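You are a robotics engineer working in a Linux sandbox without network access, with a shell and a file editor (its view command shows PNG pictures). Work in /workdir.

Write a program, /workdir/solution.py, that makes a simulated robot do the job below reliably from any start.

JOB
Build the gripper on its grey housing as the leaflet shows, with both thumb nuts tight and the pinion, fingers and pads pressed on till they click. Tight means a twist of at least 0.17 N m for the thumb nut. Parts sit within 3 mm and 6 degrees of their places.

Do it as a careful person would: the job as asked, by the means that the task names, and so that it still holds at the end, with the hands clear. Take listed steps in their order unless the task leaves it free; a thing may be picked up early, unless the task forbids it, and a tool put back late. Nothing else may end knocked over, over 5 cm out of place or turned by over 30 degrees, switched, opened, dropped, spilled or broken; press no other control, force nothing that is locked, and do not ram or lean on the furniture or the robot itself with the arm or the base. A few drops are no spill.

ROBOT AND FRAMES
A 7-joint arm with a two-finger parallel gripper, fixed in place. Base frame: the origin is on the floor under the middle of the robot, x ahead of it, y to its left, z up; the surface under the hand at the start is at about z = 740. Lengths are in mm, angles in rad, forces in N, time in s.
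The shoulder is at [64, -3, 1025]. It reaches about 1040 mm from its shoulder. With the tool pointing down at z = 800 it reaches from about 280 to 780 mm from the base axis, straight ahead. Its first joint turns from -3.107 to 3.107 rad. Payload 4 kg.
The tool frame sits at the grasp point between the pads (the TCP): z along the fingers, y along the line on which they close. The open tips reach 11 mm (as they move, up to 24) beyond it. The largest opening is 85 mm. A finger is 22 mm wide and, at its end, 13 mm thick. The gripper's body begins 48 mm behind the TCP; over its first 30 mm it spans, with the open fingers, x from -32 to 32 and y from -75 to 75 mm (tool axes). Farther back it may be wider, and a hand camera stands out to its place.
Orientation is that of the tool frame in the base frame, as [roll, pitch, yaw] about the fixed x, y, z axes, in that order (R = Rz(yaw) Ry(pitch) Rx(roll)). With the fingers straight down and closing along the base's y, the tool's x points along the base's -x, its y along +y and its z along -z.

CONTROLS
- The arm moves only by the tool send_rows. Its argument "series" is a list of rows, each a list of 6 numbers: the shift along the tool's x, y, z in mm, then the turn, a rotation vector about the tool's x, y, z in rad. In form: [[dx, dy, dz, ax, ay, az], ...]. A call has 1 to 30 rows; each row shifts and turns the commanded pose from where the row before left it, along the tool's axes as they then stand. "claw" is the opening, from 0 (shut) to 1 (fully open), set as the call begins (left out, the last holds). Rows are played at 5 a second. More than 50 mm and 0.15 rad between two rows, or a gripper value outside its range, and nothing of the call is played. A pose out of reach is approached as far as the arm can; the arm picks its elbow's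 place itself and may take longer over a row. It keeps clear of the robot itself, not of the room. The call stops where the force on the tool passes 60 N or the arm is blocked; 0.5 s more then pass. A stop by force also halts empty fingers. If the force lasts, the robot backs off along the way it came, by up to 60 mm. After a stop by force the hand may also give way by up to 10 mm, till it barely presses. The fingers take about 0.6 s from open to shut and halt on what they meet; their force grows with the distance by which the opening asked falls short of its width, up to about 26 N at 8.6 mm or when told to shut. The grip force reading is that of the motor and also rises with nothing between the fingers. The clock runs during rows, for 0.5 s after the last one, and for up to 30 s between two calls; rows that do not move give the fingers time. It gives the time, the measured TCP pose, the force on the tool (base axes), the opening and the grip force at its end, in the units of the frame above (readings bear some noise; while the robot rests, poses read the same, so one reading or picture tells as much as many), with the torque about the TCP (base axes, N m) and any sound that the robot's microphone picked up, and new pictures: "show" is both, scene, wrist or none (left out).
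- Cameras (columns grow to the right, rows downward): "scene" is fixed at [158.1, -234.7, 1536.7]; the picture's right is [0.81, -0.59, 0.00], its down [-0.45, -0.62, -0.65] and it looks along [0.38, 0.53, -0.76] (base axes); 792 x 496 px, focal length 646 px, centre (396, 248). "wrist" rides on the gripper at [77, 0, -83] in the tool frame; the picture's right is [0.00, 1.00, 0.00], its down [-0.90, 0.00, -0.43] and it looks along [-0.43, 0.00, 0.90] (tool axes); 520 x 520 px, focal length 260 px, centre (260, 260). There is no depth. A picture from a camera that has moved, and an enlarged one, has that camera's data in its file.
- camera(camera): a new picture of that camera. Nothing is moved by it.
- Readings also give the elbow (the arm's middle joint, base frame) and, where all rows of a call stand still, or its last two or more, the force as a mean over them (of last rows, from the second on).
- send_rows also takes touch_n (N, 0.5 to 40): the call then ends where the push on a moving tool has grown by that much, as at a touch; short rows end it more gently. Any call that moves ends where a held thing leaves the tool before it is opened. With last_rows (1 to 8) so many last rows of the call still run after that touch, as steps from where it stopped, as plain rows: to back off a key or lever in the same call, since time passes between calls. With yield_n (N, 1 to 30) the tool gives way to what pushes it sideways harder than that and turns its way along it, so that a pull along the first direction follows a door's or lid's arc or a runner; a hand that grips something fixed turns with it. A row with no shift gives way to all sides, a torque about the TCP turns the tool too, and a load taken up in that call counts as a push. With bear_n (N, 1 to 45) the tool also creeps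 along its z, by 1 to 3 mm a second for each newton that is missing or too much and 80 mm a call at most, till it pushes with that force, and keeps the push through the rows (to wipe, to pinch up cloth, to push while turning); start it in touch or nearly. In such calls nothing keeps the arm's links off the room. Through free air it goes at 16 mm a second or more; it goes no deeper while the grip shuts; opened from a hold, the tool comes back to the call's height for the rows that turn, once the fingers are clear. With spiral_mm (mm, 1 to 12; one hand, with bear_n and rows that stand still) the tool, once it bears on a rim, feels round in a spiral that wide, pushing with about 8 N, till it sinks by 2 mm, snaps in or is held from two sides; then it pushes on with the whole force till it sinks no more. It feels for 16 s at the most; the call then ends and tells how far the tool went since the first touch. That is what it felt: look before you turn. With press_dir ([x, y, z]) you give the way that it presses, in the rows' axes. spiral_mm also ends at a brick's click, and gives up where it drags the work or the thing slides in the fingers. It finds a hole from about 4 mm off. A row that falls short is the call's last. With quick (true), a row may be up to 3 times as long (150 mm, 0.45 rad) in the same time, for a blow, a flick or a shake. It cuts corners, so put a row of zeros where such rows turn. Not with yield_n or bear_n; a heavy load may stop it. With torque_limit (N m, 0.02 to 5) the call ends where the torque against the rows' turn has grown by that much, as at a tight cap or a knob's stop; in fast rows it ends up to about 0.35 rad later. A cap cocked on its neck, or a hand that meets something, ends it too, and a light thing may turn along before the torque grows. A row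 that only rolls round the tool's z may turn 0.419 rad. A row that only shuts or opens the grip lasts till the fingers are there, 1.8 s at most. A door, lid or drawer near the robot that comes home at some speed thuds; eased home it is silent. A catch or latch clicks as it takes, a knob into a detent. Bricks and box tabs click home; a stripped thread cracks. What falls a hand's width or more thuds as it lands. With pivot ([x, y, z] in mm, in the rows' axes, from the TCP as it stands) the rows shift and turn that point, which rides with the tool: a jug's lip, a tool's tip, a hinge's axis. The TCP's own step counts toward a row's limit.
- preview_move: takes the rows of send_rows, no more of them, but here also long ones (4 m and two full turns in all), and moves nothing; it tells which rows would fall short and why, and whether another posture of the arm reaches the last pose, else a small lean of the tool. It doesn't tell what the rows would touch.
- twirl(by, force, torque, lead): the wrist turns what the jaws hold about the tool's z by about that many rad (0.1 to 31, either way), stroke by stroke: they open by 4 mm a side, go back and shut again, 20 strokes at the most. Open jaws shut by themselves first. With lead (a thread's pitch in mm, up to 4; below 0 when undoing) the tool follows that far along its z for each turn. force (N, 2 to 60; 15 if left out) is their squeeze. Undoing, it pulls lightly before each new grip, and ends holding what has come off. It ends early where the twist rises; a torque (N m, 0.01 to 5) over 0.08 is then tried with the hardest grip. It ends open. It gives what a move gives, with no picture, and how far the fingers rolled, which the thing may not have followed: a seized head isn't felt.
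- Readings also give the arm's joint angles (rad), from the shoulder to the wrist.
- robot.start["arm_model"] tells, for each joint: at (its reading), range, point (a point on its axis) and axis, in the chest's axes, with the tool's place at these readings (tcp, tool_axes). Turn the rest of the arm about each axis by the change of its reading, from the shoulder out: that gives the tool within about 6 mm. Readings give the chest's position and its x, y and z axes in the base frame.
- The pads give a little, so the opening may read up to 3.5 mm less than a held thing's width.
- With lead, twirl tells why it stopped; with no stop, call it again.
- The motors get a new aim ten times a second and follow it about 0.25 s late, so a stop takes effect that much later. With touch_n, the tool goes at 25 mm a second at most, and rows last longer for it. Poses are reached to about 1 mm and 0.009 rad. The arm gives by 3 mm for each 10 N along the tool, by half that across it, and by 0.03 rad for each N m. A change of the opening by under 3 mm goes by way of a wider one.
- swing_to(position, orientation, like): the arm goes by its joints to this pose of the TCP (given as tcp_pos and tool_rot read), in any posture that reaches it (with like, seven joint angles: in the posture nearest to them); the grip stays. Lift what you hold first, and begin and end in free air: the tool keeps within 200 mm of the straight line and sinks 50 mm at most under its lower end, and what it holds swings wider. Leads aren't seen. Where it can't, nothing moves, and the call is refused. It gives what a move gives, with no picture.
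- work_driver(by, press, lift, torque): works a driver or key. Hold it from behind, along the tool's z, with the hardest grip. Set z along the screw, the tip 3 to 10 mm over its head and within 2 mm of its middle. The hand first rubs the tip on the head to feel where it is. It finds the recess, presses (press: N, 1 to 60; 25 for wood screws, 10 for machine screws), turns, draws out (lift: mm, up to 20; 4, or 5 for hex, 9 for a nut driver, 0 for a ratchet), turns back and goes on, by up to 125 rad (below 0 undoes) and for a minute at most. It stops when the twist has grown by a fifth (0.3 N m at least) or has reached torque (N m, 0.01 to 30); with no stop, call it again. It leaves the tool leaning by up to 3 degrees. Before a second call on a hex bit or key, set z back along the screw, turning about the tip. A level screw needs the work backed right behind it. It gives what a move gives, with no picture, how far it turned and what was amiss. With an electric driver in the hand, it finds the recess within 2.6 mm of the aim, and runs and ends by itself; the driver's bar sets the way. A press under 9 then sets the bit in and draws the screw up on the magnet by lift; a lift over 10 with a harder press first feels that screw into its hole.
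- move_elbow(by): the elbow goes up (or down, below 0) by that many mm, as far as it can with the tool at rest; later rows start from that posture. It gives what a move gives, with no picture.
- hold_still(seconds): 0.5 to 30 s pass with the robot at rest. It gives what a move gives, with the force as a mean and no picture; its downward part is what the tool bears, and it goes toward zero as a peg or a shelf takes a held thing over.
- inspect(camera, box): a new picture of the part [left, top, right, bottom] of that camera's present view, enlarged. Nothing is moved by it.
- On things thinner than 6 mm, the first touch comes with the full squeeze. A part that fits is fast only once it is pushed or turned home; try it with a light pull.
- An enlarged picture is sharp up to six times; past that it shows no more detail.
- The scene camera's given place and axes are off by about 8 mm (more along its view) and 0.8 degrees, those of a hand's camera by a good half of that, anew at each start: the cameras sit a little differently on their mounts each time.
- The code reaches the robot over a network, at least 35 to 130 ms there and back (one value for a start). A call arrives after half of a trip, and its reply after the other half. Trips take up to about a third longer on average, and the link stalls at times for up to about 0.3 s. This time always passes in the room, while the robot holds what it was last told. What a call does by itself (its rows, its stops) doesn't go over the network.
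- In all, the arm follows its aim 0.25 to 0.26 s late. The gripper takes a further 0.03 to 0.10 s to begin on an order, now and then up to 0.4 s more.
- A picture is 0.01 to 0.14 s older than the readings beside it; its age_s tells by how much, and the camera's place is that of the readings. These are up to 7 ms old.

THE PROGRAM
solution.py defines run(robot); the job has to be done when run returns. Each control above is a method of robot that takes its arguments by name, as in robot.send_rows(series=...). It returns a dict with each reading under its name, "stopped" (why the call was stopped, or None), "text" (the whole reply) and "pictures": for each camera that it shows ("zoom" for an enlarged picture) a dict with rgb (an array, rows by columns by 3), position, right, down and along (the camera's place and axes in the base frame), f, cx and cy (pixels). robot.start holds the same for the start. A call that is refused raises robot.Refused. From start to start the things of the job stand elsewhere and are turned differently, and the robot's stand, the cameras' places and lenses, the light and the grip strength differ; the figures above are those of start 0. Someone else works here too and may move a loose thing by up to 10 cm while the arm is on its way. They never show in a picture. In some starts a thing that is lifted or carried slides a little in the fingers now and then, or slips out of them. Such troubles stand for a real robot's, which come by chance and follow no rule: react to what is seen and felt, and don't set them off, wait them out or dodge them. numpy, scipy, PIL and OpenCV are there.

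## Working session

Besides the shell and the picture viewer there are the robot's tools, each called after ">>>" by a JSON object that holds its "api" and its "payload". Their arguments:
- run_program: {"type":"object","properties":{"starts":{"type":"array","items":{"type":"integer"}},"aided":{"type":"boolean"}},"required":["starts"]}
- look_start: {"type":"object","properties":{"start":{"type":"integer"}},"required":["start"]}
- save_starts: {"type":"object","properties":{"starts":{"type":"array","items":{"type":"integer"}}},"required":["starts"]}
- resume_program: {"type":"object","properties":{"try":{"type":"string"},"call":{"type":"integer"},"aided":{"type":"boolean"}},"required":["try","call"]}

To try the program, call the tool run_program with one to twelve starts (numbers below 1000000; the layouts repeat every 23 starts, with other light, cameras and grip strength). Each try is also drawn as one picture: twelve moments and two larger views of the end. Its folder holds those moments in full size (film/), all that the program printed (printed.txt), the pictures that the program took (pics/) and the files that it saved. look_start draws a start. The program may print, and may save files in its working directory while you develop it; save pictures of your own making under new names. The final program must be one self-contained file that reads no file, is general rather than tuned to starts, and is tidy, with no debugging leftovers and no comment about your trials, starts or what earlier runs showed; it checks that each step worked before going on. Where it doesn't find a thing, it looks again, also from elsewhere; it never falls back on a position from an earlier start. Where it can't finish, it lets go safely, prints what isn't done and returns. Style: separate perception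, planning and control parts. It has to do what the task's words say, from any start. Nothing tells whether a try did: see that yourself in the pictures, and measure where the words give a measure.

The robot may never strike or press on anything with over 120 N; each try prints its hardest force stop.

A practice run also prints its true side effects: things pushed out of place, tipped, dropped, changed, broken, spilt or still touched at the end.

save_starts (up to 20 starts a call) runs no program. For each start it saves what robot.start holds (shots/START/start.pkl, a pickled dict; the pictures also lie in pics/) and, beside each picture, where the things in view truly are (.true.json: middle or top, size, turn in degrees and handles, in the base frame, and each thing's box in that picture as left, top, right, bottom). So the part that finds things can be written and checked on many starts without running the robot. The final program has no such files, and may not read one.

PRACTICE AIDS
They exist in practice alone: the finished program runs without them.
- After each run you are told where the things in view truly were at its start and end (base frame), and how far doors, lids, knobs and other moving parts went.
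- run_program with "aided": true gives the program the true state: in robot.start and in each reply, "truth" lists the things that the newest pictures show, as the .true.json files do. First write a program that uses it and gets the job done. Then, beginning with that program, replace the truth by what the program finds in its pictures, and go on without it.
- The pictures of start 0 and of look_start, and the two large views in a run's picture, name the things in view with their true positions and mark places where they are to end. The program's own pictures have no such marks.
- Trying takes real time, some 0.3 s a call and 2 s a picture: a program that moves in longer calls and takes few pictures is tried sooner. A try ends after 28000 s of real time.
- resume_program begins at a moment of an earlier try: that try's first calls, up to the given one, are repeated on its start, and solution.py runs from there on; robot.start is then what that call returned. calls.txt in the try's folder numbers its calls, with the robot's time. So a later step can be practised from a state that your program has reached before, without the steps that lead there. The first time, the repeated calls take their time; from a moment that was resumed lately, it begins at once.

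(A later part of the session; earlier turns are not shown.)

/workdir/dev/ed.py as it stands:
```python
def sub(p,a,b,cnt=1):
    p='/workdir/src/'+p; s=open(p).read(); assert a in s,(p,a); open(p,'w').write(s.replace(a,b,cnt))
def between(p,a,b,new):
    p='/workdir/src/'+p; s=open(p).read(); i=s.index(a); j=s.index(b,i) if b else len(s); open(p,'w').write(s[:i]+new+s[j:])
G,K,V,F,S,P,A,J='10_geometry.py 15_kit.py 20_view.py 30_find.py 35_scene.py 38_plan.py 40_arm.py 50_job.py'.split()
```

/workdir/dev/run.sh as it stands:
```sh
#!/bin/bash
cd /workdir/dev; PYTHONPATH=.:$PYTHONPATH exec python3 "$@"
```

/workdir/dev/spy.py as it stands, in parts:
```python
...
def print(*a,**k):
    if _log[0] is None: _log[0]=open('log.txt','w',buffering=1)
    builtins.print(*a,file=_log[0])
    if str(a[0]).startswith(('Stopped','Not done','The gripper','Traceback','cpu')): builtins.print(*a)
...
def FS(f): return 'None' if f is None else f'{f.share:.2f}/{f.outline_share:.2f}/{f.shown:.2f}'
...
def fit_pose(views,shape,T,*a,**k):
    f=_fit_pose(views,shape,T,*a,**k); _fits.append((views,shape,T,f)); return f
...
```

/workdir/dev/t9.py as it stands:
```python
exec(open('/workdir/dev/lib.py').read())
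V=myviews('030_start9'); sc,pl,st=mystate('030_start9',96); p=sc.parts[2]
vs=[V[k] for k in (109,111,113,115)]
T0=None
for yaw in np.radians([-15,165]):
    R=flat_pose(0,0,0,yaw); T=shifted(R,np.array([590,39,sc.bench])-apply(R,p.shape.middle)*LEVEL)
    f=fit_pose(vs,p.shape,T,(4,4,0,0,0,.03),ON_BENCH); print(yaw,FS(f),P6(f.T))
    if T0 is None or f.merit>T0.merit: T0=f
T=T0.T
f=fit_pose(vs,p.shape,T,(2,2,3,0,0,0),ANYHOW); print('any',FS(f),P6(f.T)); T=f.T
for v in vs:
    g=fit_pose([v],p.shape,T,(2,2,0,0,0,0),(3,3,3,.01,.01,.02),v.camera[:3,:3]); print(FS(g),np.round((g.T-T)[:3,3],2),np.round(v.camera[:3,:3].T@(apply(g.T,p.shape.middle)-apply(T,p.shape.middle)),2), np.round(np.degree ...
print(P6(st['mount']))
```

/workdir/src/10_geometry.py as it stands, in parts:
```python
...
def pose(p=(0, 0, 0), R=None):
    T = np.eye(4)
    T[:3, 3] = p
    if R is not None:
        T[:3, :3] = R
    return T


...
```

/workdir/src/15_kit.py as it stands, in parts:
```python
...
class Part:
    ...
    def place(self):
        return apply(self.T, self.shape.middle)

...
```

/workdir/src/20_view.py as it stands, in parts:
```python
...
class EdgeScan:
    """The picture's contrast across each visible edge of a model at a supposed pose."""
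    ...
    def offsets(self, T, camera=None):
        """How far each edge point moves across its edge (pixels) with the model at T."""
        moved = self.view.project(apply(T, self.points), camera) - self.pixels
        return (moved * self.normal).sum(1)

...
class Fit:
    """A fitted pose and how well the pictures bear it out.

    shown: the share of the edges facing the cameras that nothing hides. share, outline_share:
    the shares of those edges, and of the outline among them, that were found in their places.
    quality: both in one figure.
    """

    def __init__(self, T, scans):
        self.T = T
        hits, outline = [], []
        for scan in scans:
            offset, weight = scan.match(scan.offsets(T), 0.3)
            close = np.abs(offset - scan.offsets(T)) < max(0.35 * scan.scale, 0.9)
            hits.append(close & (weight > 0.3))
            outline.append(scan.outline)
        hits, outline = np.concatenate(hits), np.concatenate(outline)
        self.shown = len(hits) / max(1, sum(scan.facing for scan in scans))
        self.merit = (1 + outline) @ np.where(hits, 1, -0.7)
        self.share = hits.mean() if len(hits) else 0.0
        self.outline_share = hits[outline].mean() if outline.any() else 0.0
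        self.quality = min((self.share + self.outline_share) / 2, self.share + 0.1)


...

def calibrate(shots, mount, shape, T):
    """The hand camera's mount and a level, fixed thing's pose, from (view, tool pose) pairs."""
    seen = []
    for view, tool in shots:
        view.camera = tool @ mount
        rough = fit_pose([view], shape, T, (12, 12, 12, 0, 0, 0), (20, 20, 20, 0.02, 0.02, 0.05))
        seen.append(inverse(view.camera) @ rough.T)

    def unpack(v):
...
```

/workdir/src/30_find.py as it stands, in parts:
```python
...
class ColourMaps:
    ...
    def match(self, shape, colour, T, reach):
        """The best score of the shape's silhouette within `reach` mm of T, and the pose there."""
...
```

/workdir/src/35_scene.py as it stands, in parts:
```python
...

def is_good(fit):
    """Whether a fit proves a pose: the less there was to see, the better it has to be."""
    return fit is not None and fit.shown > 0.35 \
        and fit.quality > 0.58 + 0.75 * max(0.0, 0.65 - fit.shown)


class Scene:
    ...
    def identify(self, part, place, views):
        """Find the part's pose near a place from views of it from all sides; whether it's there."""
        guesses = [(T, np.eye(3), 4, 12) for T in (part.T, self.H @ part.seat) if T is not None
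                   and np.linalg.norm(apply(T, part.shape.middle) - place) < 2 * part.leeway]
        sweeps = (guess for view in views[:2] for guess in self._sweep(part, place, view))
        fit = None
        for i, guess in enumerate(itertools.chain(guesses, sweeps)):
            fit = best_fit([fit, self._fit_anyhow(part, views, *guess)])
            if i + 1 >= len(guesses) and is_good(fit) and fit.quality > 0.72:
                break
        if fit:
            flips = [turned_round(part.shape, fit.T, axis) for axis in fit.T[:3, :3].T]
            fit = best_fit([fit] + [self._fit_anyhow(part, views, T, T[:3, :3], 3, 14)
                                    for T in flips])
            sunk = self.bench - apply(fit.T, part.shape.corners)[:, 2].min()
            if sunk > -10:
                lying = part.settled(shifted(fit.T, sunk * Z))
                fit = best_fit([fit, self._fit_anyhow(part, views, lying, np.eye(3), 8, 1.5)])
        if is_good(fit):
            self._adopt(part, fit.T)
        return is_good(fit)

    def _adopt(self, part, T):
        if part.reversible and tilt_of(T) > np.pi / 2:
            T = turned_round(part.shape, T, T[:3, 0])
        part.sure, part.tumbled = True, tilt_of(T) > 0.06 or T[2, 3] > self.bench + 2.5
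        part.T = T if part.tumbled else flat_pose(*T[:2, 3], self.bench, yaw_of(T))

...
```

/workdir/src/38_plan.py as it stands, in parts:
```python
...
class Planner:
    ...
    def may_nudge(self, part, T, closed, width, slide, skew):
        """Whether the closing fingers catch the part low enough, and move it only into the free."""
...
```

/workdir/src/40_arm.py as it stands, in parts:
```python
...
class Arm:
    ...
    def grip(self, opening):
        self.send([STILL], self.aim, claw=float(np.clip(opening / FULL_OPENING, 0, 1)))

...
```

```bash
cd /workdir; cat src/38_plan.py; cat dev/whyno.py; ls runs/030_start3/state*
```

```text
# ----------------------------------------------------------------------------
# Planning
# ----------------------------------------------------------------------------

class Trouble(Exception):
    """A step went wrong in a way that a fresh look and another try may mend."""


# A part and its pose in the tool frame.
Load = namedtuple("Load", "part G")
# A way to hold a part: the tool's pose, and the part's once the fingers have closed on it.
Hold = namedtuple("Hold", "cost tool width closed")
# How to take a part: its pose in the tool frame before and after the fingers close, its width
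# there, the opening to come with, how far the hand starts back from it, and the level shift that
# frees the part before it is lifted.
Grasp = namedtuple("Grasp", "before G width opening approach escape cost")
# A grasp, and the pose to which it brings the part.
Move = namedtuple("Move", "grasp end")
# A view to wish for: the hand's yaw and its lean (about the outward and the sideways axis), both
# as seen from the base, and the distance and direction (tool axes) from the camera to the thing.
Outlook = namedtuple("Outlook", "yaw distance ray lean", defaults=[(-0.2, 0, 1), (0, 0)])

RELEASE_SLACK = 8.0
TWIRL_START = 1.3
LOOSE_BERTH = 3.0
AWKWARD = 6.5
TILTS = np.radians([0, 7, -7, 14, -14, 24, -24, 34, -34, 45, -45, 56, -56])
# By how much a part may lean as it is let go.
LEANS = (0.0, 0.25, 0.5, 0.75)
ANY_TILT = np.inf
# How the closing fingers may slide (mm) or turn (rad) a part that can't be held where it lies.
STRAIGHT = [(0, 0)]
NUDGES = [(k * slide, k * skew) for slide, skew in ((6, 0), (12, 0), (0, 0.25), (0, 0.5))
          for k in (1, -1)]


class Kinematics:
    """The arm's posture with the elbow straight up, from the link lengths of its model."""

    def __init__(self, start):
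        model = start["arm_model"]
        points = np.array(model["point"]) + start["chest position"]
        tcp = np.array(model["tcp"]) + start["chest position"]
        self.shoulder = np.r_[points[0, :2], points[1, 2]]
        self.upper, self.fore, self.hand = (np.linalg.norm(a - b) for a, b in (
            (points[3], points[1]), (points[5], points[3]), (tcp, points[5])))
        self.limits = np.array(model["range"])[:, 1]

    def outward(self, point):
        return unit((point - self.shoulder) * LEVEL)

    def wrist(self, T):
        return T[:3, 3] - self.hand * T[:3, 2]

    def posture(self, T):
        w = self.wrist(T) - self.shoulder
        bend = np.clip((w @ w - self.upper ** 2 - self.fore ** 2) / (2 * self.upper * self.fore),
                       -1, 1)
        q1, q4 = np.arctan2(w[1], w[0]), np.arccos(bend)
        q2 = np.arctan2(np.hypot(w[0], w[1]), w[2]) \
            - np.arctan2(self.fore * np.sin(q4), self.upper + self.fore * bend)
        m = (turn(Z * q1) @ turn(Y * (q2 + q4))).T @ T[:3, :3] * (-1, -1, 1)
        return np.array([q1, q2, 0, q4, -np.arctan2(m[1, 2], m[0, 2]),
                         np.arccos(np.clip(m[2, 2], -1, 1)), -np.arctan2(m[2, 1], -m[2, 0])])

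    def reaches(self, T):
        """Whether the posture keeps well off the joints' limits and the wrist's singularity."""
        q = self.posture(T)
        return 0.35 < q[3] < self.limits[3] - 0.08 and abs(q[4]) < 1.6 \
            and 0.2 < q[5] < self.limits[5] - 0.08 and abs(q[6]) < self.limits[6] - 0.2

    def elbow(self, q):
        return self.shoulder + self.upper * (turn(Z * q[0]) @ turn(Y * q[1]))[:, 2]

    def tool(self, q):
        fore = turn(Z * q[0]) @ turn(Y * (q[1] + q[3]))
        R = fore @ turn(-Z * q[4]) @ turn(Y * q[5]) @ turn(Z * (np.pi - q[6]))
        return pose(self.elbow(q) + self.fore * fore[:, 2] + self.hand * R[:, 2], R)

    def forearm(self, T):
        """Points round the wrist and the forearm."""
        axis = np.linspace(self.wrist(T), self.elbow(self.posture(T)), 5)
        ball = 62 * unit(np.array(list(itertools.product((-1, 0, 1), repeat=3)), float))
        return (axis[:, None] + ball).reshape(-1, 3)

    def drawn_in(self, T):
        """The pose, moved towards or away from the base as far as the arm's length demands."""
        w = self.wrist(T) - self.shoulder
        limits = [self.upper ** 2 + self.fore ** 2 + 2 * self.upper * self.fore * np.cos(q4)
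                  - w[2] ** 2 for q4 in (self.limits[3] - 0.07, 0.34)]
        radius = np.hypot(w[0], w[1])
        change = np.clip(radius, *np.sqrt(np.maximum(limits, 0))) - radius
        return shifted(T, change * unit(w * LEVEL))

    def between(self, a, b):
        """Tool poses on the way of the joints from pose a to pose b."""
        qa, qb = self.posture(a), self.posture(b)
        count = int(max(np.linalg.norm((b - a)[:3, 3]) / 20, np.abs(qb - qa).max() / 0.1)) + 2
        return [self.tool(q) for q in np.linspace(qa, qb, count)]


class Planner:
    """Chooses views, grasps, places and routes that keep clear of all that is known."""

    def __init__(self, kinematics, scene):
        self.kinematics, self.scene = kinematics, scene

    # Clearance

    def lowest(self, tool, opening, load=None):
        """How far the hand, with its load, is above the bench."""
        z = apply(tool, hand_model(round(opening))[0].corners)[:, 2].min()
        if load:
            z = min(z, apply(tool @ load.G, load.part.shape.corners)[:, 2].min())
        return z - self.scene.bench

    def gap(self, points, but, limit):
        """The least distance from the points to the ground's hills and the known things."""
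        scene = self.scene
        hills = scene.terrain.height(points)
        least = np.min((points[:, 2] - scene.bench - hills)[hills > 0] / 2, initial=limit)
        least = HOUSING.gap(scene.H, points, least)
        for part in scene.known(but):
            berth = 0 if part.placed else LOOSE_BERTH
            least = part.shape.gap(part.T, points, least + berth) - berth
        return least

    def room(self, tool, opening, load=None, but=None, limit=25.0):
        """The least gap between the arm's end, with its load, and everything but the bench."""
        hand, points = hand_model(round(opening))
        points = [apply(tool, points), self.kinematics.forearm(tool)]
        if load:
            points.append(apply(tool @ load.G, load.part.points))
            but = load.part
        least = self.gap(np.vstack(points), but, limit)
        others = [apply(part.T, part.points) for part in self.scene.known(but)]
        return hand.gap(tool, np.vstack(others), least) if others else least

    def sight(self, part, T, eye):
        """The share of a part at T that no other thing hides from an eye."""
        screens = self.scene.screens(self.scene.known(part))
        return in_sight(eye, apply(T, part.points[::len(part.points) // 40 + 1]), screens).mean()

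    def is_clear(self, tool, opening, load=None):
        """Whether a pose is one to travel through: clear even of things that moved or fell."""
        berth = 55 if any(part.tumbled and not part.sure for part in self.scene.parts) else 18
        return self.lowest(tool, opening, load) > (55 if load else 105) \
            and self.room(tool, opening, load, limit=berth) >= berth

    # Routes and views

    def above(self, T, opening, load=None, least=0.0):
        """The poses that climb from T to a clear one, no lower than `least`."""
        climb = [T]
        while climb[-1][2, 3] < least or not self.is_clear(climb[-1], opening, load):
            if len(climb) > 40:
                raise Trouble("there is no clear way")
            climb.append(self.kinematics.drawn_in(shifted(climb[-1], 12 * Z)))
        return climb

    def crossing(self, a, b, opening, load):
        """Poses from one clear pose to another, which rise over whatever lies between."""
        way = self.kinematics.between(a, b)
        places = np.linspace(a[:3, 3], b[:3, 3], len(way))
        way = [self.kinematics.drawn_in(pose(p, T[:3, :3])) for p, T in zip(places, way)]
        heights = np.array([self.above(T, opening, load)[-1][2, 3] for T in way])
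        steps = np.abs(np.subtract.outer(*[np.arange(len(way))] * 2))
        heights = (heights - 20 * np.maximum(steps - 1, 0)).max(1)
        return [self.above(T, opening, load, z - 1)[-1] for T, z in zip(way, heights)] + [b]

    def may_swing(self, a, b, opening):
        return all(self.lowest(T, opening) > 95 and self.room(T, opening) > 15
                   for T in self.kinematics.between(a, b))

    def upright(self, point, yaw):
        """The tool pointing down at a point; at a yaw of pi the camera is on the far side."""
        outward = self.kinematics.outward(point)
        return turn(Z * (np.arctan2(outward[1], outward[0]) + yaw)) @ DOWN

    def raised(self, T):
        """The pose lifted out of the reach of anything on the bench."""
        return self.kinematics.drawn_in(shifted(T, Z * max(0.0, BENCH_Z + 345 - T[2, 3])))

    def overhead(self, point):
        return self.raised(pose(point * LEVEL, self.upright(point, np.pi)))

    def outlook(self, point, wish, mount, opening):
        """A clear tool pose from which the camera sees a point much as wished, or None."""
        outward, heading = self.kinematics.outward(point), self.upright(point, wish.yaw)
        leans, factors = (0, 0.12, -0.12, 0.25, -0.25, 0.4, 0.55, 0.7), (1, 1.15, 1.3, 1.5, 1.8)
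        for lean, factor in sorted(itertools.product(leans, factors), key=lambda t: abs(t[0]) + t[1]):
            R = turn(wish.lean[0] * outward + (wish.lean[1] - lean) * np.cross(Z, outward)) @ heading
            sight = factor * wish.distance * unit(np.array(wish.ray, float))
            T = pose(point - R @ (mount[:3, 3] + sight), R)
            if self.kinematics.reaches(T) and self.is_clear(T, opening):
                return T
        return None

    def best_outlook(self, part, mount, opening):
        """The tool pose from which a loose part shows best, or None."""
        wishes = [Outlook(np.pi + yaw, 220 + part.shape.radius, (-0.3, 0, 1))
                  for yaw in (0, 1.1, -1.1, 2.2, -2.2)]
        best = 0.0, None
        for wish in wishes:
            T = self.outlook(part.place, wish, mount, opening)
            share = 0.0 if T is None else self.sight(part, part.T, apply(T, EYE))
            if share > 0.9:
                return T
            best = max(best, (share, T), key=lambda t: t[0])
        return best[1]

    # Grasps

    def seat(self, part):
        """Where the part has to go, given where the part under it really is."""
        shift = np.zeros(3)
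        if part.base and part.base.placed:
            shift = (apply(self.scene.error(part.base), part.mate) - part.mate) * part.follows
        return self.scene.H @ shifted(part.seat, shift)

    def holds(self, part, T, tilts, nudges):
        """The reachable ways to hold a part that is at T, cheapest first."""
        found = []
        for grip, (slide, skew) in itertools.product(part.grips, nudges):
            centre, axis = apply(T, grip.centre), T[:3, :3] @ grip.axis
            closed = shifted(turned(T, Z * skew, centre), slide * unit(axis * LEVEL))
            if abs(axis[2]) > 0.6 or not self.may_nudge(part, T, closed, grip.width, slide, skew):
                continue
            for sign in (1, -1):
                y = sign * closed[:3, :3] @ grip.axis
                z = -closed[:3, 2] if tilt_of(T) < 0.3 else unit(y * y[2] - Z)
                plumb = pose(apply(closed, grip.centre), np.array([np.cross(y, z), y, z]).T)
                for tilt in tilts:
                    low = plumb @ pose(R=turn(Y * tilt)) \
                        @ pose(Z * (grip.depth - tip_reach(grip.width)))
                    tool = self.off_bench(part, closed, low, grip.width)
                    if tool is not None and self.kinematics.reaches(tool):
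                        cost = grip.cost + 2 * abs(tilt) + 5 * abs(y[2]) + 0.1 * abs(slide) \
                            + 3 * abs(skew) + 0.2 * distance(low, tool) + self.strain(tool)
                        found.append(Hold(cost, tool, grip.width, closed))
        return sorted(found, key=lambda hold: hold.cost)

    def off_bench(self, part, T, tool, width):
        """The tool, slid up along its pads till it clears the bench; None if it loses the part."""
        lack = 1.6 - self.lowest(tool, width)
        if lack <= 0:
            return tool
        up = Z - tool[2, 1] * tool[:3, 1]
        tool = shifted(tool, up * lack / up[2])
        x, y, z = apply(inverse(tool) @ T, part.points).T
        bites = np.minimum(PAD_WIDTH / 2 - np.abs(x), tip_reach(width) - z)
        faces = np.abs(np.subtract.outer((width / 2, -width / 2), y)) < 1
        return tool if lack < 12 and (faces & (bites > 2.5)).any(1).all() else None

    def may_nudge(self, part, T, closed, width, slide, skew):
        """Whether the closing fingers catch the part low enough, and move it only into the free."""
        if not (slide or skew):
            return True
        before, after = apply(T, part.points), apply(closed, part.points)
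        return not (skew and part.turns > 2 and tilt_of(T) < 0.3) and width + 2 * abs(slide) < 70 \
            and tip_reach(width) - tip_reach(width + 2 * abs(slide)) < 3 \
            and np.linalg.norm(after - before, axis=1).max() < 13 \
            and self.gap(after, part, 1) >= self.gap(before, part, 1) - 0.5

    def strain(self, tool, best=0.0):
        """A cost for a wrist that is rolled far from the best angle."""
        roll = abs(self.kinematics.posture(tool)[6] - best)
        return 0.06 * roll ** 2 + 2 * max(0.0, roll - 2.4)

    def grasp(self, part, T, hold):
        """The Grasp for a hold, if the hand can come to it and lift the part; else None."""
        cost, tool, width, closed = hold
        before, G = inverse(tool) @ T, inverse(tool) @ closed
        if self.room(tool, width + 5, but=part, limit=2) < 2 or self.own_gap(part, G, width) < -1.5:
            return None
        top = apply(T, part.shape.corners)[:, 2].max() - self.scene.bench
        approach = np.clip((top + 8 - self.lowest(tool, width)) / -tool[2, 2], 22, 60)
        way = [tool @ pose(-Z * back) for back in np.linspace(0, approach, 4)]
        if not self.kinematics.reaches(way[-1]):
            return None
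        span = width + 2 * abs((before - G)[1, 3]) + 22 * abs(np.sin(yaw_of(closed @ inverse(T))))
        margin, opening = max((self.margin(part, before, way, span + slack), span + slack)
                              for slack in (14, 9, 6))
        escape = self.escape(part, hold) if margin >= 2 else None
        if escape is None:
            return None
        hidden = self.sight(part, T, apply(way[-1], EYE)) < 0.35
        failures = sum(is_near(before, other, 6, 0.2) for other in part.mishaps)
        return Grasp(before, G, width, opening, approach, escape,
                     cost + (8 - margin) / 2 + 1.5 * hidden + 2.5 * failures)

    def margin(self, part, before, way, opening):
        """By how much, up to 8 mm, the open hand may stray on its way to a part."""
        if opening > FULL_OPENING or self.lowest(way[0], opening) < 0.8:
            return 0.0
        return min(1.5 * self.own_gap(part, before, opening) + 0.5,
                   *(self.room(T, opening, but=part, limit=8) for T in way))

    def escape(self, part, hold):
        """The shortest level shift after which a held part can be lifted freely, or None."""
        if self.scene.is_on_mate(part):
            return np.zeros(3)
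        points = apply(hold.closed, part.points)
        least = min(self.gap(points, part, 1), 1) - 0.7
        shifts = [length * turn(Z * angle) @ X for length in (6, 14, 25, 40, 60)
                  for angle in np.arange(0, 2 * np.pi, np.pi / 6)]
        for need, shift in itertools.product((3, least), [np.zeros(3)] + shifts):
            slide = [shift * share + 2 * Z for share in (0.15, 0.5, 1)]
            rise = [shift + height * Z for height in (14, 25, 50)]
            if all(self.gap(points + d, part, 3) >= need for d in rise) \
                    and all(self.gap(points + d, part, 1) >= least for d in slide) \
                    and self.kinematics.reaches(shifted(hold.tool, rise[1])) \
                    and all(self.room(shifted(hold.tool, d), hold.width, but=part, limit=2) >= 2
                            for d in slide[1:] + rise):
                return shift
        return None

    @staticmethod
    def own_gap(part, G, opening):
        hand, points = hand_model(round(opening))
        return min(part.shape.gap(G, points, 5), hand.gap(inverse(G), part.points, 5))

    def can_leave(self, part, tool, width, margin):
        """Whether the hand can come down to a pose, open there and draw back."""
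        poses = [tool, tool @ pose(-25 * Z), shifted(tool, 35 * Z)]
        opening = width + RELEASE_SLACK
        return all(map(self.kinematics.reaches, poses)) and self.lowest(tool, opening) > 1.0 \
            and all(self.room(T, opening, but=part, limit=margin) >= margin for T in poses)

    def fitting(self, part, T):
        """The best Move by which an upright part goes straight to its seat, or None."""
        if tilt_of(T) > 0.3:
            return None
        least, best, seats = AWKWARD, None, part.alike(self.seat(part))
        if T is part.T and self.scene.is_on_mate(part):
            least, seats = np.inf, [max(seats, key=lambda seat: np.trace(inverse(seat) @ T))]
        roll, weight = (TWIRL_START, 10) if part.fastening == "screw" else (0.0, 1)
        for hold in self.holds(part, T, [0.0], STRAIGHT):
            grasp = hold.cost < least and self.grasp(part, T, hold)
            if not grasp:
                continue
            ends = [(weight * self.strain(seat @ inverse(grasp.G), roll), seat) for seat in seats]
            for strain, seat in sorted(ends, key=lambda t: t[0])[:4]:
                if grasp.cost + strain < least \
                        and self.can_leave(part, seat @ inverse(grasp.G), hold.width, 1.5):
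                    least, best = grasp.cost + strain, Move(grasp, seat)
        return best

    def twirling(self, nut):
        """The tool pose round a nut that is started on its stud."""
        stud, grip = self.seat(nut)[:3, 3], nut.grips[0]
        height = nut.T[2, 3] + grip.centre[2] - grip.depth + tip_reach(grip.width)
        return pose(stud * LEVEL + height * Z, self.upright(stud, np.pi + TWIRL_START))

    # Moving a part to where, and turning it to how, it can be taken

    def free_spots(self, part, avoid=()):
        """A few roomy places on the bench, in easy reach and well away from the parts `avoid`."""
        scene, shoulder = self.scene, self.kinematics.shoulder * LEVEL + Z * self.scene.bench
        ahead = self.kinematics.outward(scene.H[:3, 3])
        patch = ring(0, 0, 0, 30, 10)[:, :3]
        spots = []
        for radius, angle in itertools.product(range(340, 660, 25), np.arange(-0.9, 0.91, 0.05)):
            spot = shoulder + radius * turn(Z * angle) @ ahead
            if scene.terrain.is_bare(spot + patch).mean() > 0.85 \
                    and not scene.terrain.height(spot + 3 * patch).any() \
                    and all(np.linalg.norm(spot - other.place) > 190 for other in avoid):
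                room = self.gap(spot + 10 * Z[None], part, 70 + part.shape.radius)
                away = np.linalg.norm(spot - part.place)
                spots.append((room - 0.12 * away - 0.15 * abs(radius - 490), spot))
        chosen = []
        for _, spot in sorted(spots, key=lambda t: -t[0]):
            if len(chosen) < 5 and all(np.linalg.norm(spot - other) > 70 for other in chosen):
                chosen.append(spot)
        return chosen

    def stands_free(self, part, T):
        points = apply(T, part.points)
        return self.gap(points, part, 15) >= 15 and self.scene.terrain.is_bare(points).mean() > 0.8

    def rests(self, part, grip, tilt):
        """(cost, down) pairs, the ways to let a part go, given the tool's pose in its frame.

        It stands on a side that tilts it no more than `tilt`, or leans so little that it sinks on
        to such a side. Where any tilt will do, it may at the worst be left to tip over.
        """
        (x, y, z), sides = grip[:3, :3].T, part.sides
        tilts = np.arccos(-sides[:, 2])
        for i in np.flatnonzero((tilts <= tilt) & (sides @ z > -0.3) & (np.abs(sides @ y) < 0.3)):
            to_tool, low = turning(sides[i], z), part.shape.poise(sides[i])
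            for lean in LEANS:
                tip = lean * unit(to_tool)
                down = turn(tip) @ sides[i]
                fall = part.shape.poise(down) - low
                if lean > np.linalg.norm(to_tool) or fall > 11:
                    break
                if down @ z > 0.5 and (not lean or part.shape.settles(sides[i], tip)):
                    yield 6 * tilts[i] + lean + 0.15 * fall + 5 * abs(sides[i] @ y), down
        for tip in (0.4 * x, -0.4 * x, 0.75 * y, -0.75 * y) if tilt == ANY_TILT else ():
            down = turn(tip) @ z
            yield 25 + 0.15 * part.shape.poise(down), down

    def landings(self, part, hold, tilt):
        """(cost, hold, rest) triples, with the hold so slid that it clears the bench at the rest."""
        grip = inverse(hold.closed) @ hold.tool
        for cost, down in self.rests(part, grip, tilt):
            rest = shifted(part.shape.set_down(down), Z * self.scene.bench)
            tool = self.off_bench(part, rest, rest @ grip, hold.width)
            if tool is not None:
                slid = hold._replace(cost=hold.cost + 0.2 * distance(tool, rest @ grip),
                                     tool=hold.closed @ inverse(rest) @ tool)
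                if self.lowest(slid.tool, hold.width) > 1:
                    yield cost + slid.cost, slid, rest

    def places(self, part, rest, G, width, spots):
        """The poses, like `rest` but at one of the spots, to which the hand can bring a part."""
        for spot in spots:
            ends = [flat_pose(*spot[:2], 0, yaw) @ rest for yaw in np.arange(16) * np.pi / 8]
            for end in sorted(ends, key=lambda end: self.strain(end @ inverse(G))):
                if self.can_leave(part, end @ inverse(G), width, 8) and self.stands_free(part, end):
                    yield end

    def shifts(self, part, T, nudges, tilt, spots):
        """(cost, grasp, some ends) for moves that leave a part at a tilt or less, best first."""
        landings = sorted((landing for hold in self.holds(part, T, TILTS, nudges)
                           for landing in self.landings(part, hold, tilt)), key=lambda t: t[0])
        grasps = ((cost - hold.cost, self.grasp(part, T, hold), rest)
                  for cost, hold, rest in landings)
        for cost, grasp, rest in itertools.islice(filter(lambda t: t[1], grasps), 30):
            ends = list(itertools.islice(self.places(part, rest, grasp.G, grasp.width, spots), 10))
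            if ends:
                yield cost + grasp.cost, grasp, ends

    def leads_on(self, part, end, spots):
        """Whether a part that is let go at a pose can next be fitted, or turned more upright."""
        T = part.settled(end)
        if tilt_of(T) < 0.3:
            return bool(self.fitting(part, T))
        return any(self.shifts(part, T, STRAIGHT, tilt_of(T) - 0.7, spots[:2]))

    def shifting(self, part, avoid=()):
        """The best Move that takes a part to a free place and more upright; or None."""
        spots, options = self.free_spots(part, avoid), []
        tilt = ANY_TILT if part.tumbled else 0.1
        for nudges in (STRAIGHT, NUDGES):
            options += itertools.islice(self.shifts(part, part.T, nudges, tilt, spots), 8)
            if any(grasp.cost < AWKWARD - 2 + 3 * part.tumbled for _, grasp, _ in options):
                break
        moves = [Move(grasp, end) for _, grasp, ends in sorted(options, key=lambda t: t[0])
                 for end in ends]
        useful = (move for move in moves[:30] if self.leads_on(part, move.end, spots))
        return next(itertools.chain(useful, moves), None)

    def blocker(self, part, move, waiting):
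        """The loose neighbour to take away first, if that makes the part much easier to take."""
        near = [other for other in self.scene.known(part, *waiting)
                if not other.placed and np.linalg.norm(other.place - part.place) < 260]
        if not near or move and move.grasp.cost < AWKWARD:
            return None
        with self.scene.supposing(absent=near):
            better = self.fitting(part, part.T) or self.shifting(part)
        if not better or move and better.grasp.cost > move.grasp.cost - 1.5:
            return None
        tool = part.T @ inverse(better.grasp.before)
        hand, _ = hand_model(round(better.grasp.opening))
        return min(near, key=lambda other: hand.gap(tool, apply(other.T, other.points), 300))

    def hemmed_in(self):
        """The parts so near the housing that they couldn't be fitted from there in their turn."""
        scene, found = self.scene, []
        for i, part in enumerate(scene.parts):
            if part.sure and HOUSING.gap(scene.H, apply(part.T, part.points), 40) < 40:
                with scene.supposing(fitted=scene.parts[:i]):
                    found += [] if self.fitting(part, part.T) else [part]
        return found

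    def resting_place(self, load, width):
        """Somewhere to put down a part as it is held, or None."""
        (part, G), spots = load, self.free_spots(load.part)
        rests = [shifted(part.shape.set_down(down), Z * self.scene.bench) for _, down
                 in sorted(self.rests(part, inverse(G), ANY_TILT), key=lambda t: t[0])]
        return next((end for rest in rests for end in self.places(part, rest, G, width, spots)), None)
from lib import *
from collections import Counter
def why(pl,part,hold):
    T=part.T; cost,tool,width,closed=hold
    before,G=inverse(tool)@T,inverse(tool)@closed
    if pl.own_gap(part,G,width)<-1.5: return 'own'
    r=pl.room(tool,width+5,but=part,limit=2)
    if r<2: return 'room' if r<0 else 'room0'
    g=pl.grasp(part,T,hold)
    if g: return 'OK' if any(True for _ in pl.landings(part,hold,ANY_TILT)) else 'noland'
    return 'escape' if pl.escape(part,hold) is None else 'margin/reach'
def report(pl,part,grips):
    keep=part.grips
    for g in grips:
        part.grips=[g]; hs=pl.holds(part,part.T,TILTS,STRAIGHT)
        print(g.centre,g.axis,g.width,round((part.T[:3,:3]@g.axis)[2],2),dict(Counter(why(pl,part,h) for h in hs)))
    part.grips=keep
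if __name__=='__main__':
    sc,pl,st=mystate(sys.argv[1],int(sys.argv[2])); part=sc.parts[int(sys.argv[3])]
    print((inverse(sc.H)@part.T).round(2))
    A=np.array
    report(pl,part,part.grips[:30]+[Grip(A([0,-10.45,5]),Y,35.9,1,6),Grip(A([-6,-10.45,5]),Y,35.9,2,6),Grip(A([-7,-22.4,4.9]),Z,9.8,3,6),Grip(A([5,-22.4,4.9]),Z,9.8,3,6),Grip(A([0,0,17]),Z,34,1,6),Grip(A([0,0,8]),X,12,1,6),Grip(A([12,-22.4,5]),Y,12,2,6)]*(part.name[-4:]=='rack'))
runs/030_start3/state0034.pkl.gz
runs/030_start3/state0047.pkl.gz
runs/030_start3/state0077.pkl.gz
runs/030_start3/state0082.pkl.gz
runs/030_start3/state0101.pkl.gz
runs/030_start3/state0106.pkl.gz
runs/030_start3/state0125.pkl.gz
runs/030_start3/state0130.pkl.gz
runs/030_start3/state0153.pkl.gz
runs/030_start3/state0158.pkl.gz
runs/030_start3/state0177.pkl.gz
runs/030_start3/state0182.pkl.gz
runs/030_start3/state0204.pkl.gz
runs/030_start3/state0221.pkl.gz
runs/030_start3/state0243.pkl.gz
runs/030_start3/state0259.pkl.gz
runs/030_start3/state0276.pkl.gz
runs/030_start3/state0294.pkl.gz
runs/030_start3/state0295.pkl.gz
runs/030_start3/state0309.pkl.gz
runs/030_start3/state0310.pkl.gz
runs/030_start3/state0324.pkl.gz
runs/030_start3/state0325.pkl.gz
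runs/030_start3/state0339.pkl.gz
```

```bash
cd /workdir; dev/run.sh whyno.py 030_start3 295 7; sed -n 1,95p src/15_kit.py
```

```text
[[ 5.000e-02  2.700e-01 -9.600e-01 -6.390e+00]
 [ 6.400e-01  7.300e-01  2.400e-01  5.160e+00]
 [ 7.700e-01 -6.200e-01 -1.300e-01  1.015e+02]
 [ 0.000e+00  0.000e+00  0.000e+00  1.000e+00]]
[ 0.  0. 72.] [1. 0. 0.] 6 0.77 {}
[ 0.  0. 72.] [0. 1. 0.] 22 -0.62 {}
[ 0.  0. 80.] [1. 0. 0.] 6 0.77 {}
[ 0.  0. 80.] [0. 1. 0.] 22 -0.62 {}
[ 0.   0.  45.8] [1. 0. 0.] 6 0.77 {}
[ 0.   0.  45.8] [0. 1. 0.] 34 -0.62 {}
[ 0.  0. 10.] [1. 0. 0.] 22 0.77 {}
[ 0.  0. 10.] [0. 1. 0.] 25 -0.62 {}


# ----------------------------------------------------------------------------
# The kit. The housing's frame lies on the bench under the servo's shaft, with x towards the
# blue mark and both marks on the -y face. Each part's frame lies in its underside.
# ----------------------------------------------------------------------------

BENCH_Z = 740.0
CHANNEL_Z, DECK_Z, STUD_X, POST_X = 63.8, 74.3, 80.0, 38.0
TOOTH_ANGLE, PITCH_RADIUS, THREAD_PITCH = np.pi / 7, 14.0, 1.0


def frame_marks(centre, u, v, step):
    corners = [np.array(centre) + a * u + b * v for a, b in ((1, 1), (1, -1), (-1, -1), (-1, 1))]
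    return [line(corners[i - 1], corners[i], step) for i in range(4)]


def housing_shape():
    solids = [box(-94.1, 94.1, -35, 35, 16.4, 25.2, 0.8),
              box(10.6, 31.2, -10.5, 10.5, 25.2, 39.7), box(-33, -30.9, -10.5, 10.5, 25.2, 39.7)]
    marks = []
    for k in (1, -1):
        solids += [box(k * 66.1, k * 94.1, -35, 35, 25.2, DECK_Z, 0.8),
                   box(k * 31.2, k * 66.1, -35, 35, 25.2, CHANNEL_Z, 0.8),
                   box(-31.2, 31.2, k * 10.5, k * 15.1, 25.2, 39.7),
                   Cylinder(k * STUD_X, 0, 2.95, DECK_Z, 89.1, 0.9)]
        for j in (1, -1):
            solids += [box(k * 31.2, k * 66.1, j * 29.05, j * 35, CHANNEL_Z, 72.2, 0.5),
                       box(k * 31.2, k * 66.1, j * 12.2, j * 15.9, CHANNEL_Z, 66.1, 0.3)]
        marks += frame_marks((k * 50.15, -35.1, 45.6), 8.1 * X, 8.1 * Z, 2.0)
    return Shape(solids, marks, 2.0, hidden=[Cylinder(0, 0, 56, 0, 5.2)])


HOUSING = housing_shape()


def servo_shape():
    return Shape([box(-19.88, 19.88, -9.88, 9.88, 0, 35.9, 0.8),
                  Cylinder(10, 0, 6.95, 35.9, 40.9, 0.3),
                  Cylinder(10, 0, 2.95, 40.9, 48.9, 1.3)], step=1.0)


def pinion_shape():
    tooth = [(11.3, -1.35), (14, -1.35), (16, -0.45), (16, 0.45), (14, 1.35), (11.3, 1.35)]
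    solids = [Cylinder(0, 0, 8.05, 7.1, 18.1, 0.4), Cylinder(0, 0, 11.6, 0, 7.1)]
    solids += [Solid(tooth, 0, 7.1, 0, flat_pose(0, 0, 0, i * TOOTH_ANGLE)) for i in range(14)]
    return Shape(solids, [ring(0, 0, z, 3.3, 1.0) for z in (0, 18.1)], 1.0)


def rack_shape():
    solids = [box(-6, 6, -7.5, 7.5, 0, 34, 0.8), box(-12.1, 88, -28.4, -16.4, 0, 9.8, 0.4),
              box(-6, 6, -16.4, -7.5, 3, 9.8, 0.3)]
    for x in 19.1 + 2 * np.pi * np.arange(11):
        tooth = [(x - 2.15, -16.4), (x + 2.15, -16.4), (x + 0.5, -11.8), (x - 0.5, -11.8)]
        solids.append(Solid(tooth, 2, 9.8))
    return Shape(solids, step=1.2)


def cover_shape():
    solids = [box(-94, 94, k * 9.55, k * 29, 0, 7.9, 0.15) for k in (1, -1)]
    solids += [box(k * 56.2, k * 94, -9.55, 9.55, 0, 7.9, 0.15) for k in (1, -1)]
    return Shape(solids, [ring(k * STUD_X, 0, 7.9, 3.8, 1.5) for k in (1, -1)], 2.0)


def nut_shape():
    return Shape([Cylinder(0, 0, 12.5, 4, 14, 0.5), Cylinder(0, 0, 8, 0, 4)],
                 [ring(0, 0, z, 3.25, 1.0) for z in (0, 14)], 1.0)


def finger_shape(half_width):
    sideways = pose(R=np.array([Y, Z, X]).T)
    return Shape([box(-11, 11, -12.5, 12.5, 0, 18.6, 0.8),
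                  box(-3, 3, -half_width, half_width, 18.6, 86, 0.8),
                  Cylinder(0, 45.8, 17, -2.95, 2.95, 0.2, sideways)], step=1.2)


def pad_shape(half_width):
    socket = frame_marks((0, 0, 0), 3.4 * X, (half_width + 0.4) * Y, 1.0)
    return Shape([box(-8, 8, -half_width - 4.5, half_width + 4.5, 0, 23.9, 0.8)],
                 socket, 1.0)


# Where jaws can hold a part: the point between them, the line on which they close, the width
# there, how far the fingertips go beyond the point, and a cost that ranks the grips.
Grip = namedtuple("Grip", "centre axis width depth cost")


def round_grips(z, width, depth, cost, count):
    return [Grip(z * Z, turn(Z * np.pi * i / count) @ X, width, depth, cost) for i in range(count)]


def box_grips(centre, widths, depth, costs):
    return [Grip(centre, axis, width, depth, cost)
            for axis, width, cost in zip((X, Y, Z), widths, costs)]
```

```bash
cd /workdir; cp -r src dev/old/src_030; cat > dev/e1.py <<'E'
from ed import *
sub(P,"if abs(axis[2]) > 0.6 or not self.may_nudge(part, T, closed, grip.width, slide, skew):","if abs(axis[2]) > 0.73 or not self.may_nudge(part, T, closed, grip.width, slide, skew):")
sub(V,'''    quality: both in one figure.
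    """

    def __init__(self, T, scans):
        self.T = T
        hits, outline = [], []
        for scan in scans:
            offset, weight = scan.match(scan.offsets(T), 0.3)
            close = np.abs(offset - scan.offsets(T)) < max(0.35 * scan.scale, 0.9)
''','''    quality: both in one figure. With `poses`, each scan is judged at a pose of its own.
    """

    def __init__(self, T, scans, poses=None):
        self.T, self.scans = T, scans
        hits, outline = [], []
        for scan, seen in zip(scans, poses or [T] * len(scans)):
            offset, weight = scan.match(scan.offsets(seen), 0.3)
            close = np.abs(offset - scan.offsets(seen)) < max(0.35 * scan.scale, 0.9)
''')
sub(V,'''def calibrate(shots''','''def loose_fit(views, shape, T):
    """The fit at T when each view's camera may be a little off its supposed place."""
    fits = [fit_pose([view], shape, T, np.zeros(6), (0.3, 0.3, 1, 0, 0, 0), view.camera[:3, :3])
            for view in views]
    fits = [fit for fit in fits if fit]
    return Fit(T, [fit.scans[0] for fit in fits], [fit.T for fit in fits])


def calibrate(shots''')
sub(S,'''        if is_good(fit):
            self._adopt(part, fit.T)
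        return is_good(fit)
''','''        found = is_good(fit) or fit is not None and fit.quality > 0.4 \\
            and is_good(loose_fit(views, part.shape, fit.T), 0.68)
        if found:
            self._adopt(part, fit.T)
        return found
''')
sub(S,'''def is_good(fit):''','''def is_good(fit, quality=0.58):''')
sub(S,'''fit.quality > 0.58 + 0.75 * max''','''fit.quality > quality + 0.75 * max''')
E
dev/run.sh e1.py; cat >> dev/t9.py <<'E'
print(FS(loose_fit(vs,p.shape,T)))
for d in ([1,0,0],[3,0,0],[6.3,0,0],[0,2,0],[0,0,3]):
    T2=T@pose(d); print(d,FS(Fit(T2,[EdgeScan(v,p.shape,T2,1) for v in vs])),FS(loose_fit(vs,p.shape,T2)))
E
dev/run.sh t9.py; dev/run.sh whyno.py 030_start3 295 7
```

```text
-0.2617993877991494 0.51/0.51/0.89 ([556.03, 58.94, 740.82], [-0.0, 0.0, -0.26])
2.8797932657906435 0.10/0.10/0.90 ([629.3, 18.29, 740.82], [-0.0, 0.0, 2.917])
any 0.58/0.55/0.89 ([556.03, 58.71, 741.63], [-0.007, -0.001, -0.258])
0.89/0.98/0.69 [-0.09 -0.01 -1.36] [ 0.04 -0.51  1.31] [ 0.16 -0.03  0.01]
0.74/0.79/0.85 [-0.45  0.24 -1.23] [-0.23 -0.28  1.44] [0.23 0.2  0.05]
0.67/0.76/0.98 [-0.06 -1.06 -1.1 ] [-0.38  0.33  1.35] [ 0.03 -0.05  0.2 ]
0.87/0.87/1.00 [ 0.51  0.38 -1.47] [-0.39 -0.17  1.52] [ 0.08 -0.08  0.04]
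([80.09, -1.5, -86.07], [-0.344, -0.346, 1.555])
0.76/0.83/0.89
[1, 0, 0] 0.32/0.33/0.89 0.76/0.83/0.89
[3, 0, 0] 0.34/0.31/0.89 0.45/0.47/0.89
[6.3, 0, 0] 0.44/0.43/0.89 0.55/0.59/0.89
[0, 2, 0] 0.15/0.13/0.89 0.42/0.45/0.89
[0, 0, 3] 0.27/0.22/0.89 0.61/0.59/0.89
[[ 5.000e-02  2.700e-01 -9.600e-01 -6.390e+00]
 [ 6.400e-01  7.300e-01  2.400e-01  5.160e+00]
 [ 7.700e-01 -6.200e-01 -1.300e-01  1.015e+02]
 [ 0.000e+00  0.000e+00  0.000e+00  1.000e+00]]
[ 0.  0. 72.] [1. 0. 0.] 6 0.77 {}
[ 0.  0. 72.] [0. 1. 0.] 22 -0.62 {'room': 8, 'own': 4}
[ 0.  0. 80.] [1. 0. 0.] 6 0.77 {}
[ 0.  0. 80.] [0. 1. 0.] 22 -0.62 {'room': 10, 'own': 2}
[ 0.   0.  45.8] [1. 0. 0.] 6 0.77 {}
[ 0.   0.  45.8] [0. 1. 0.] 34 -0.62 {'room': 14}
[ 0.  0. 10.] [1. 0. 0.] 22 0.77 {}
[ 0.  0. 10.] [0. 1. 0.] 25 -0.62 {'room': 14}
```

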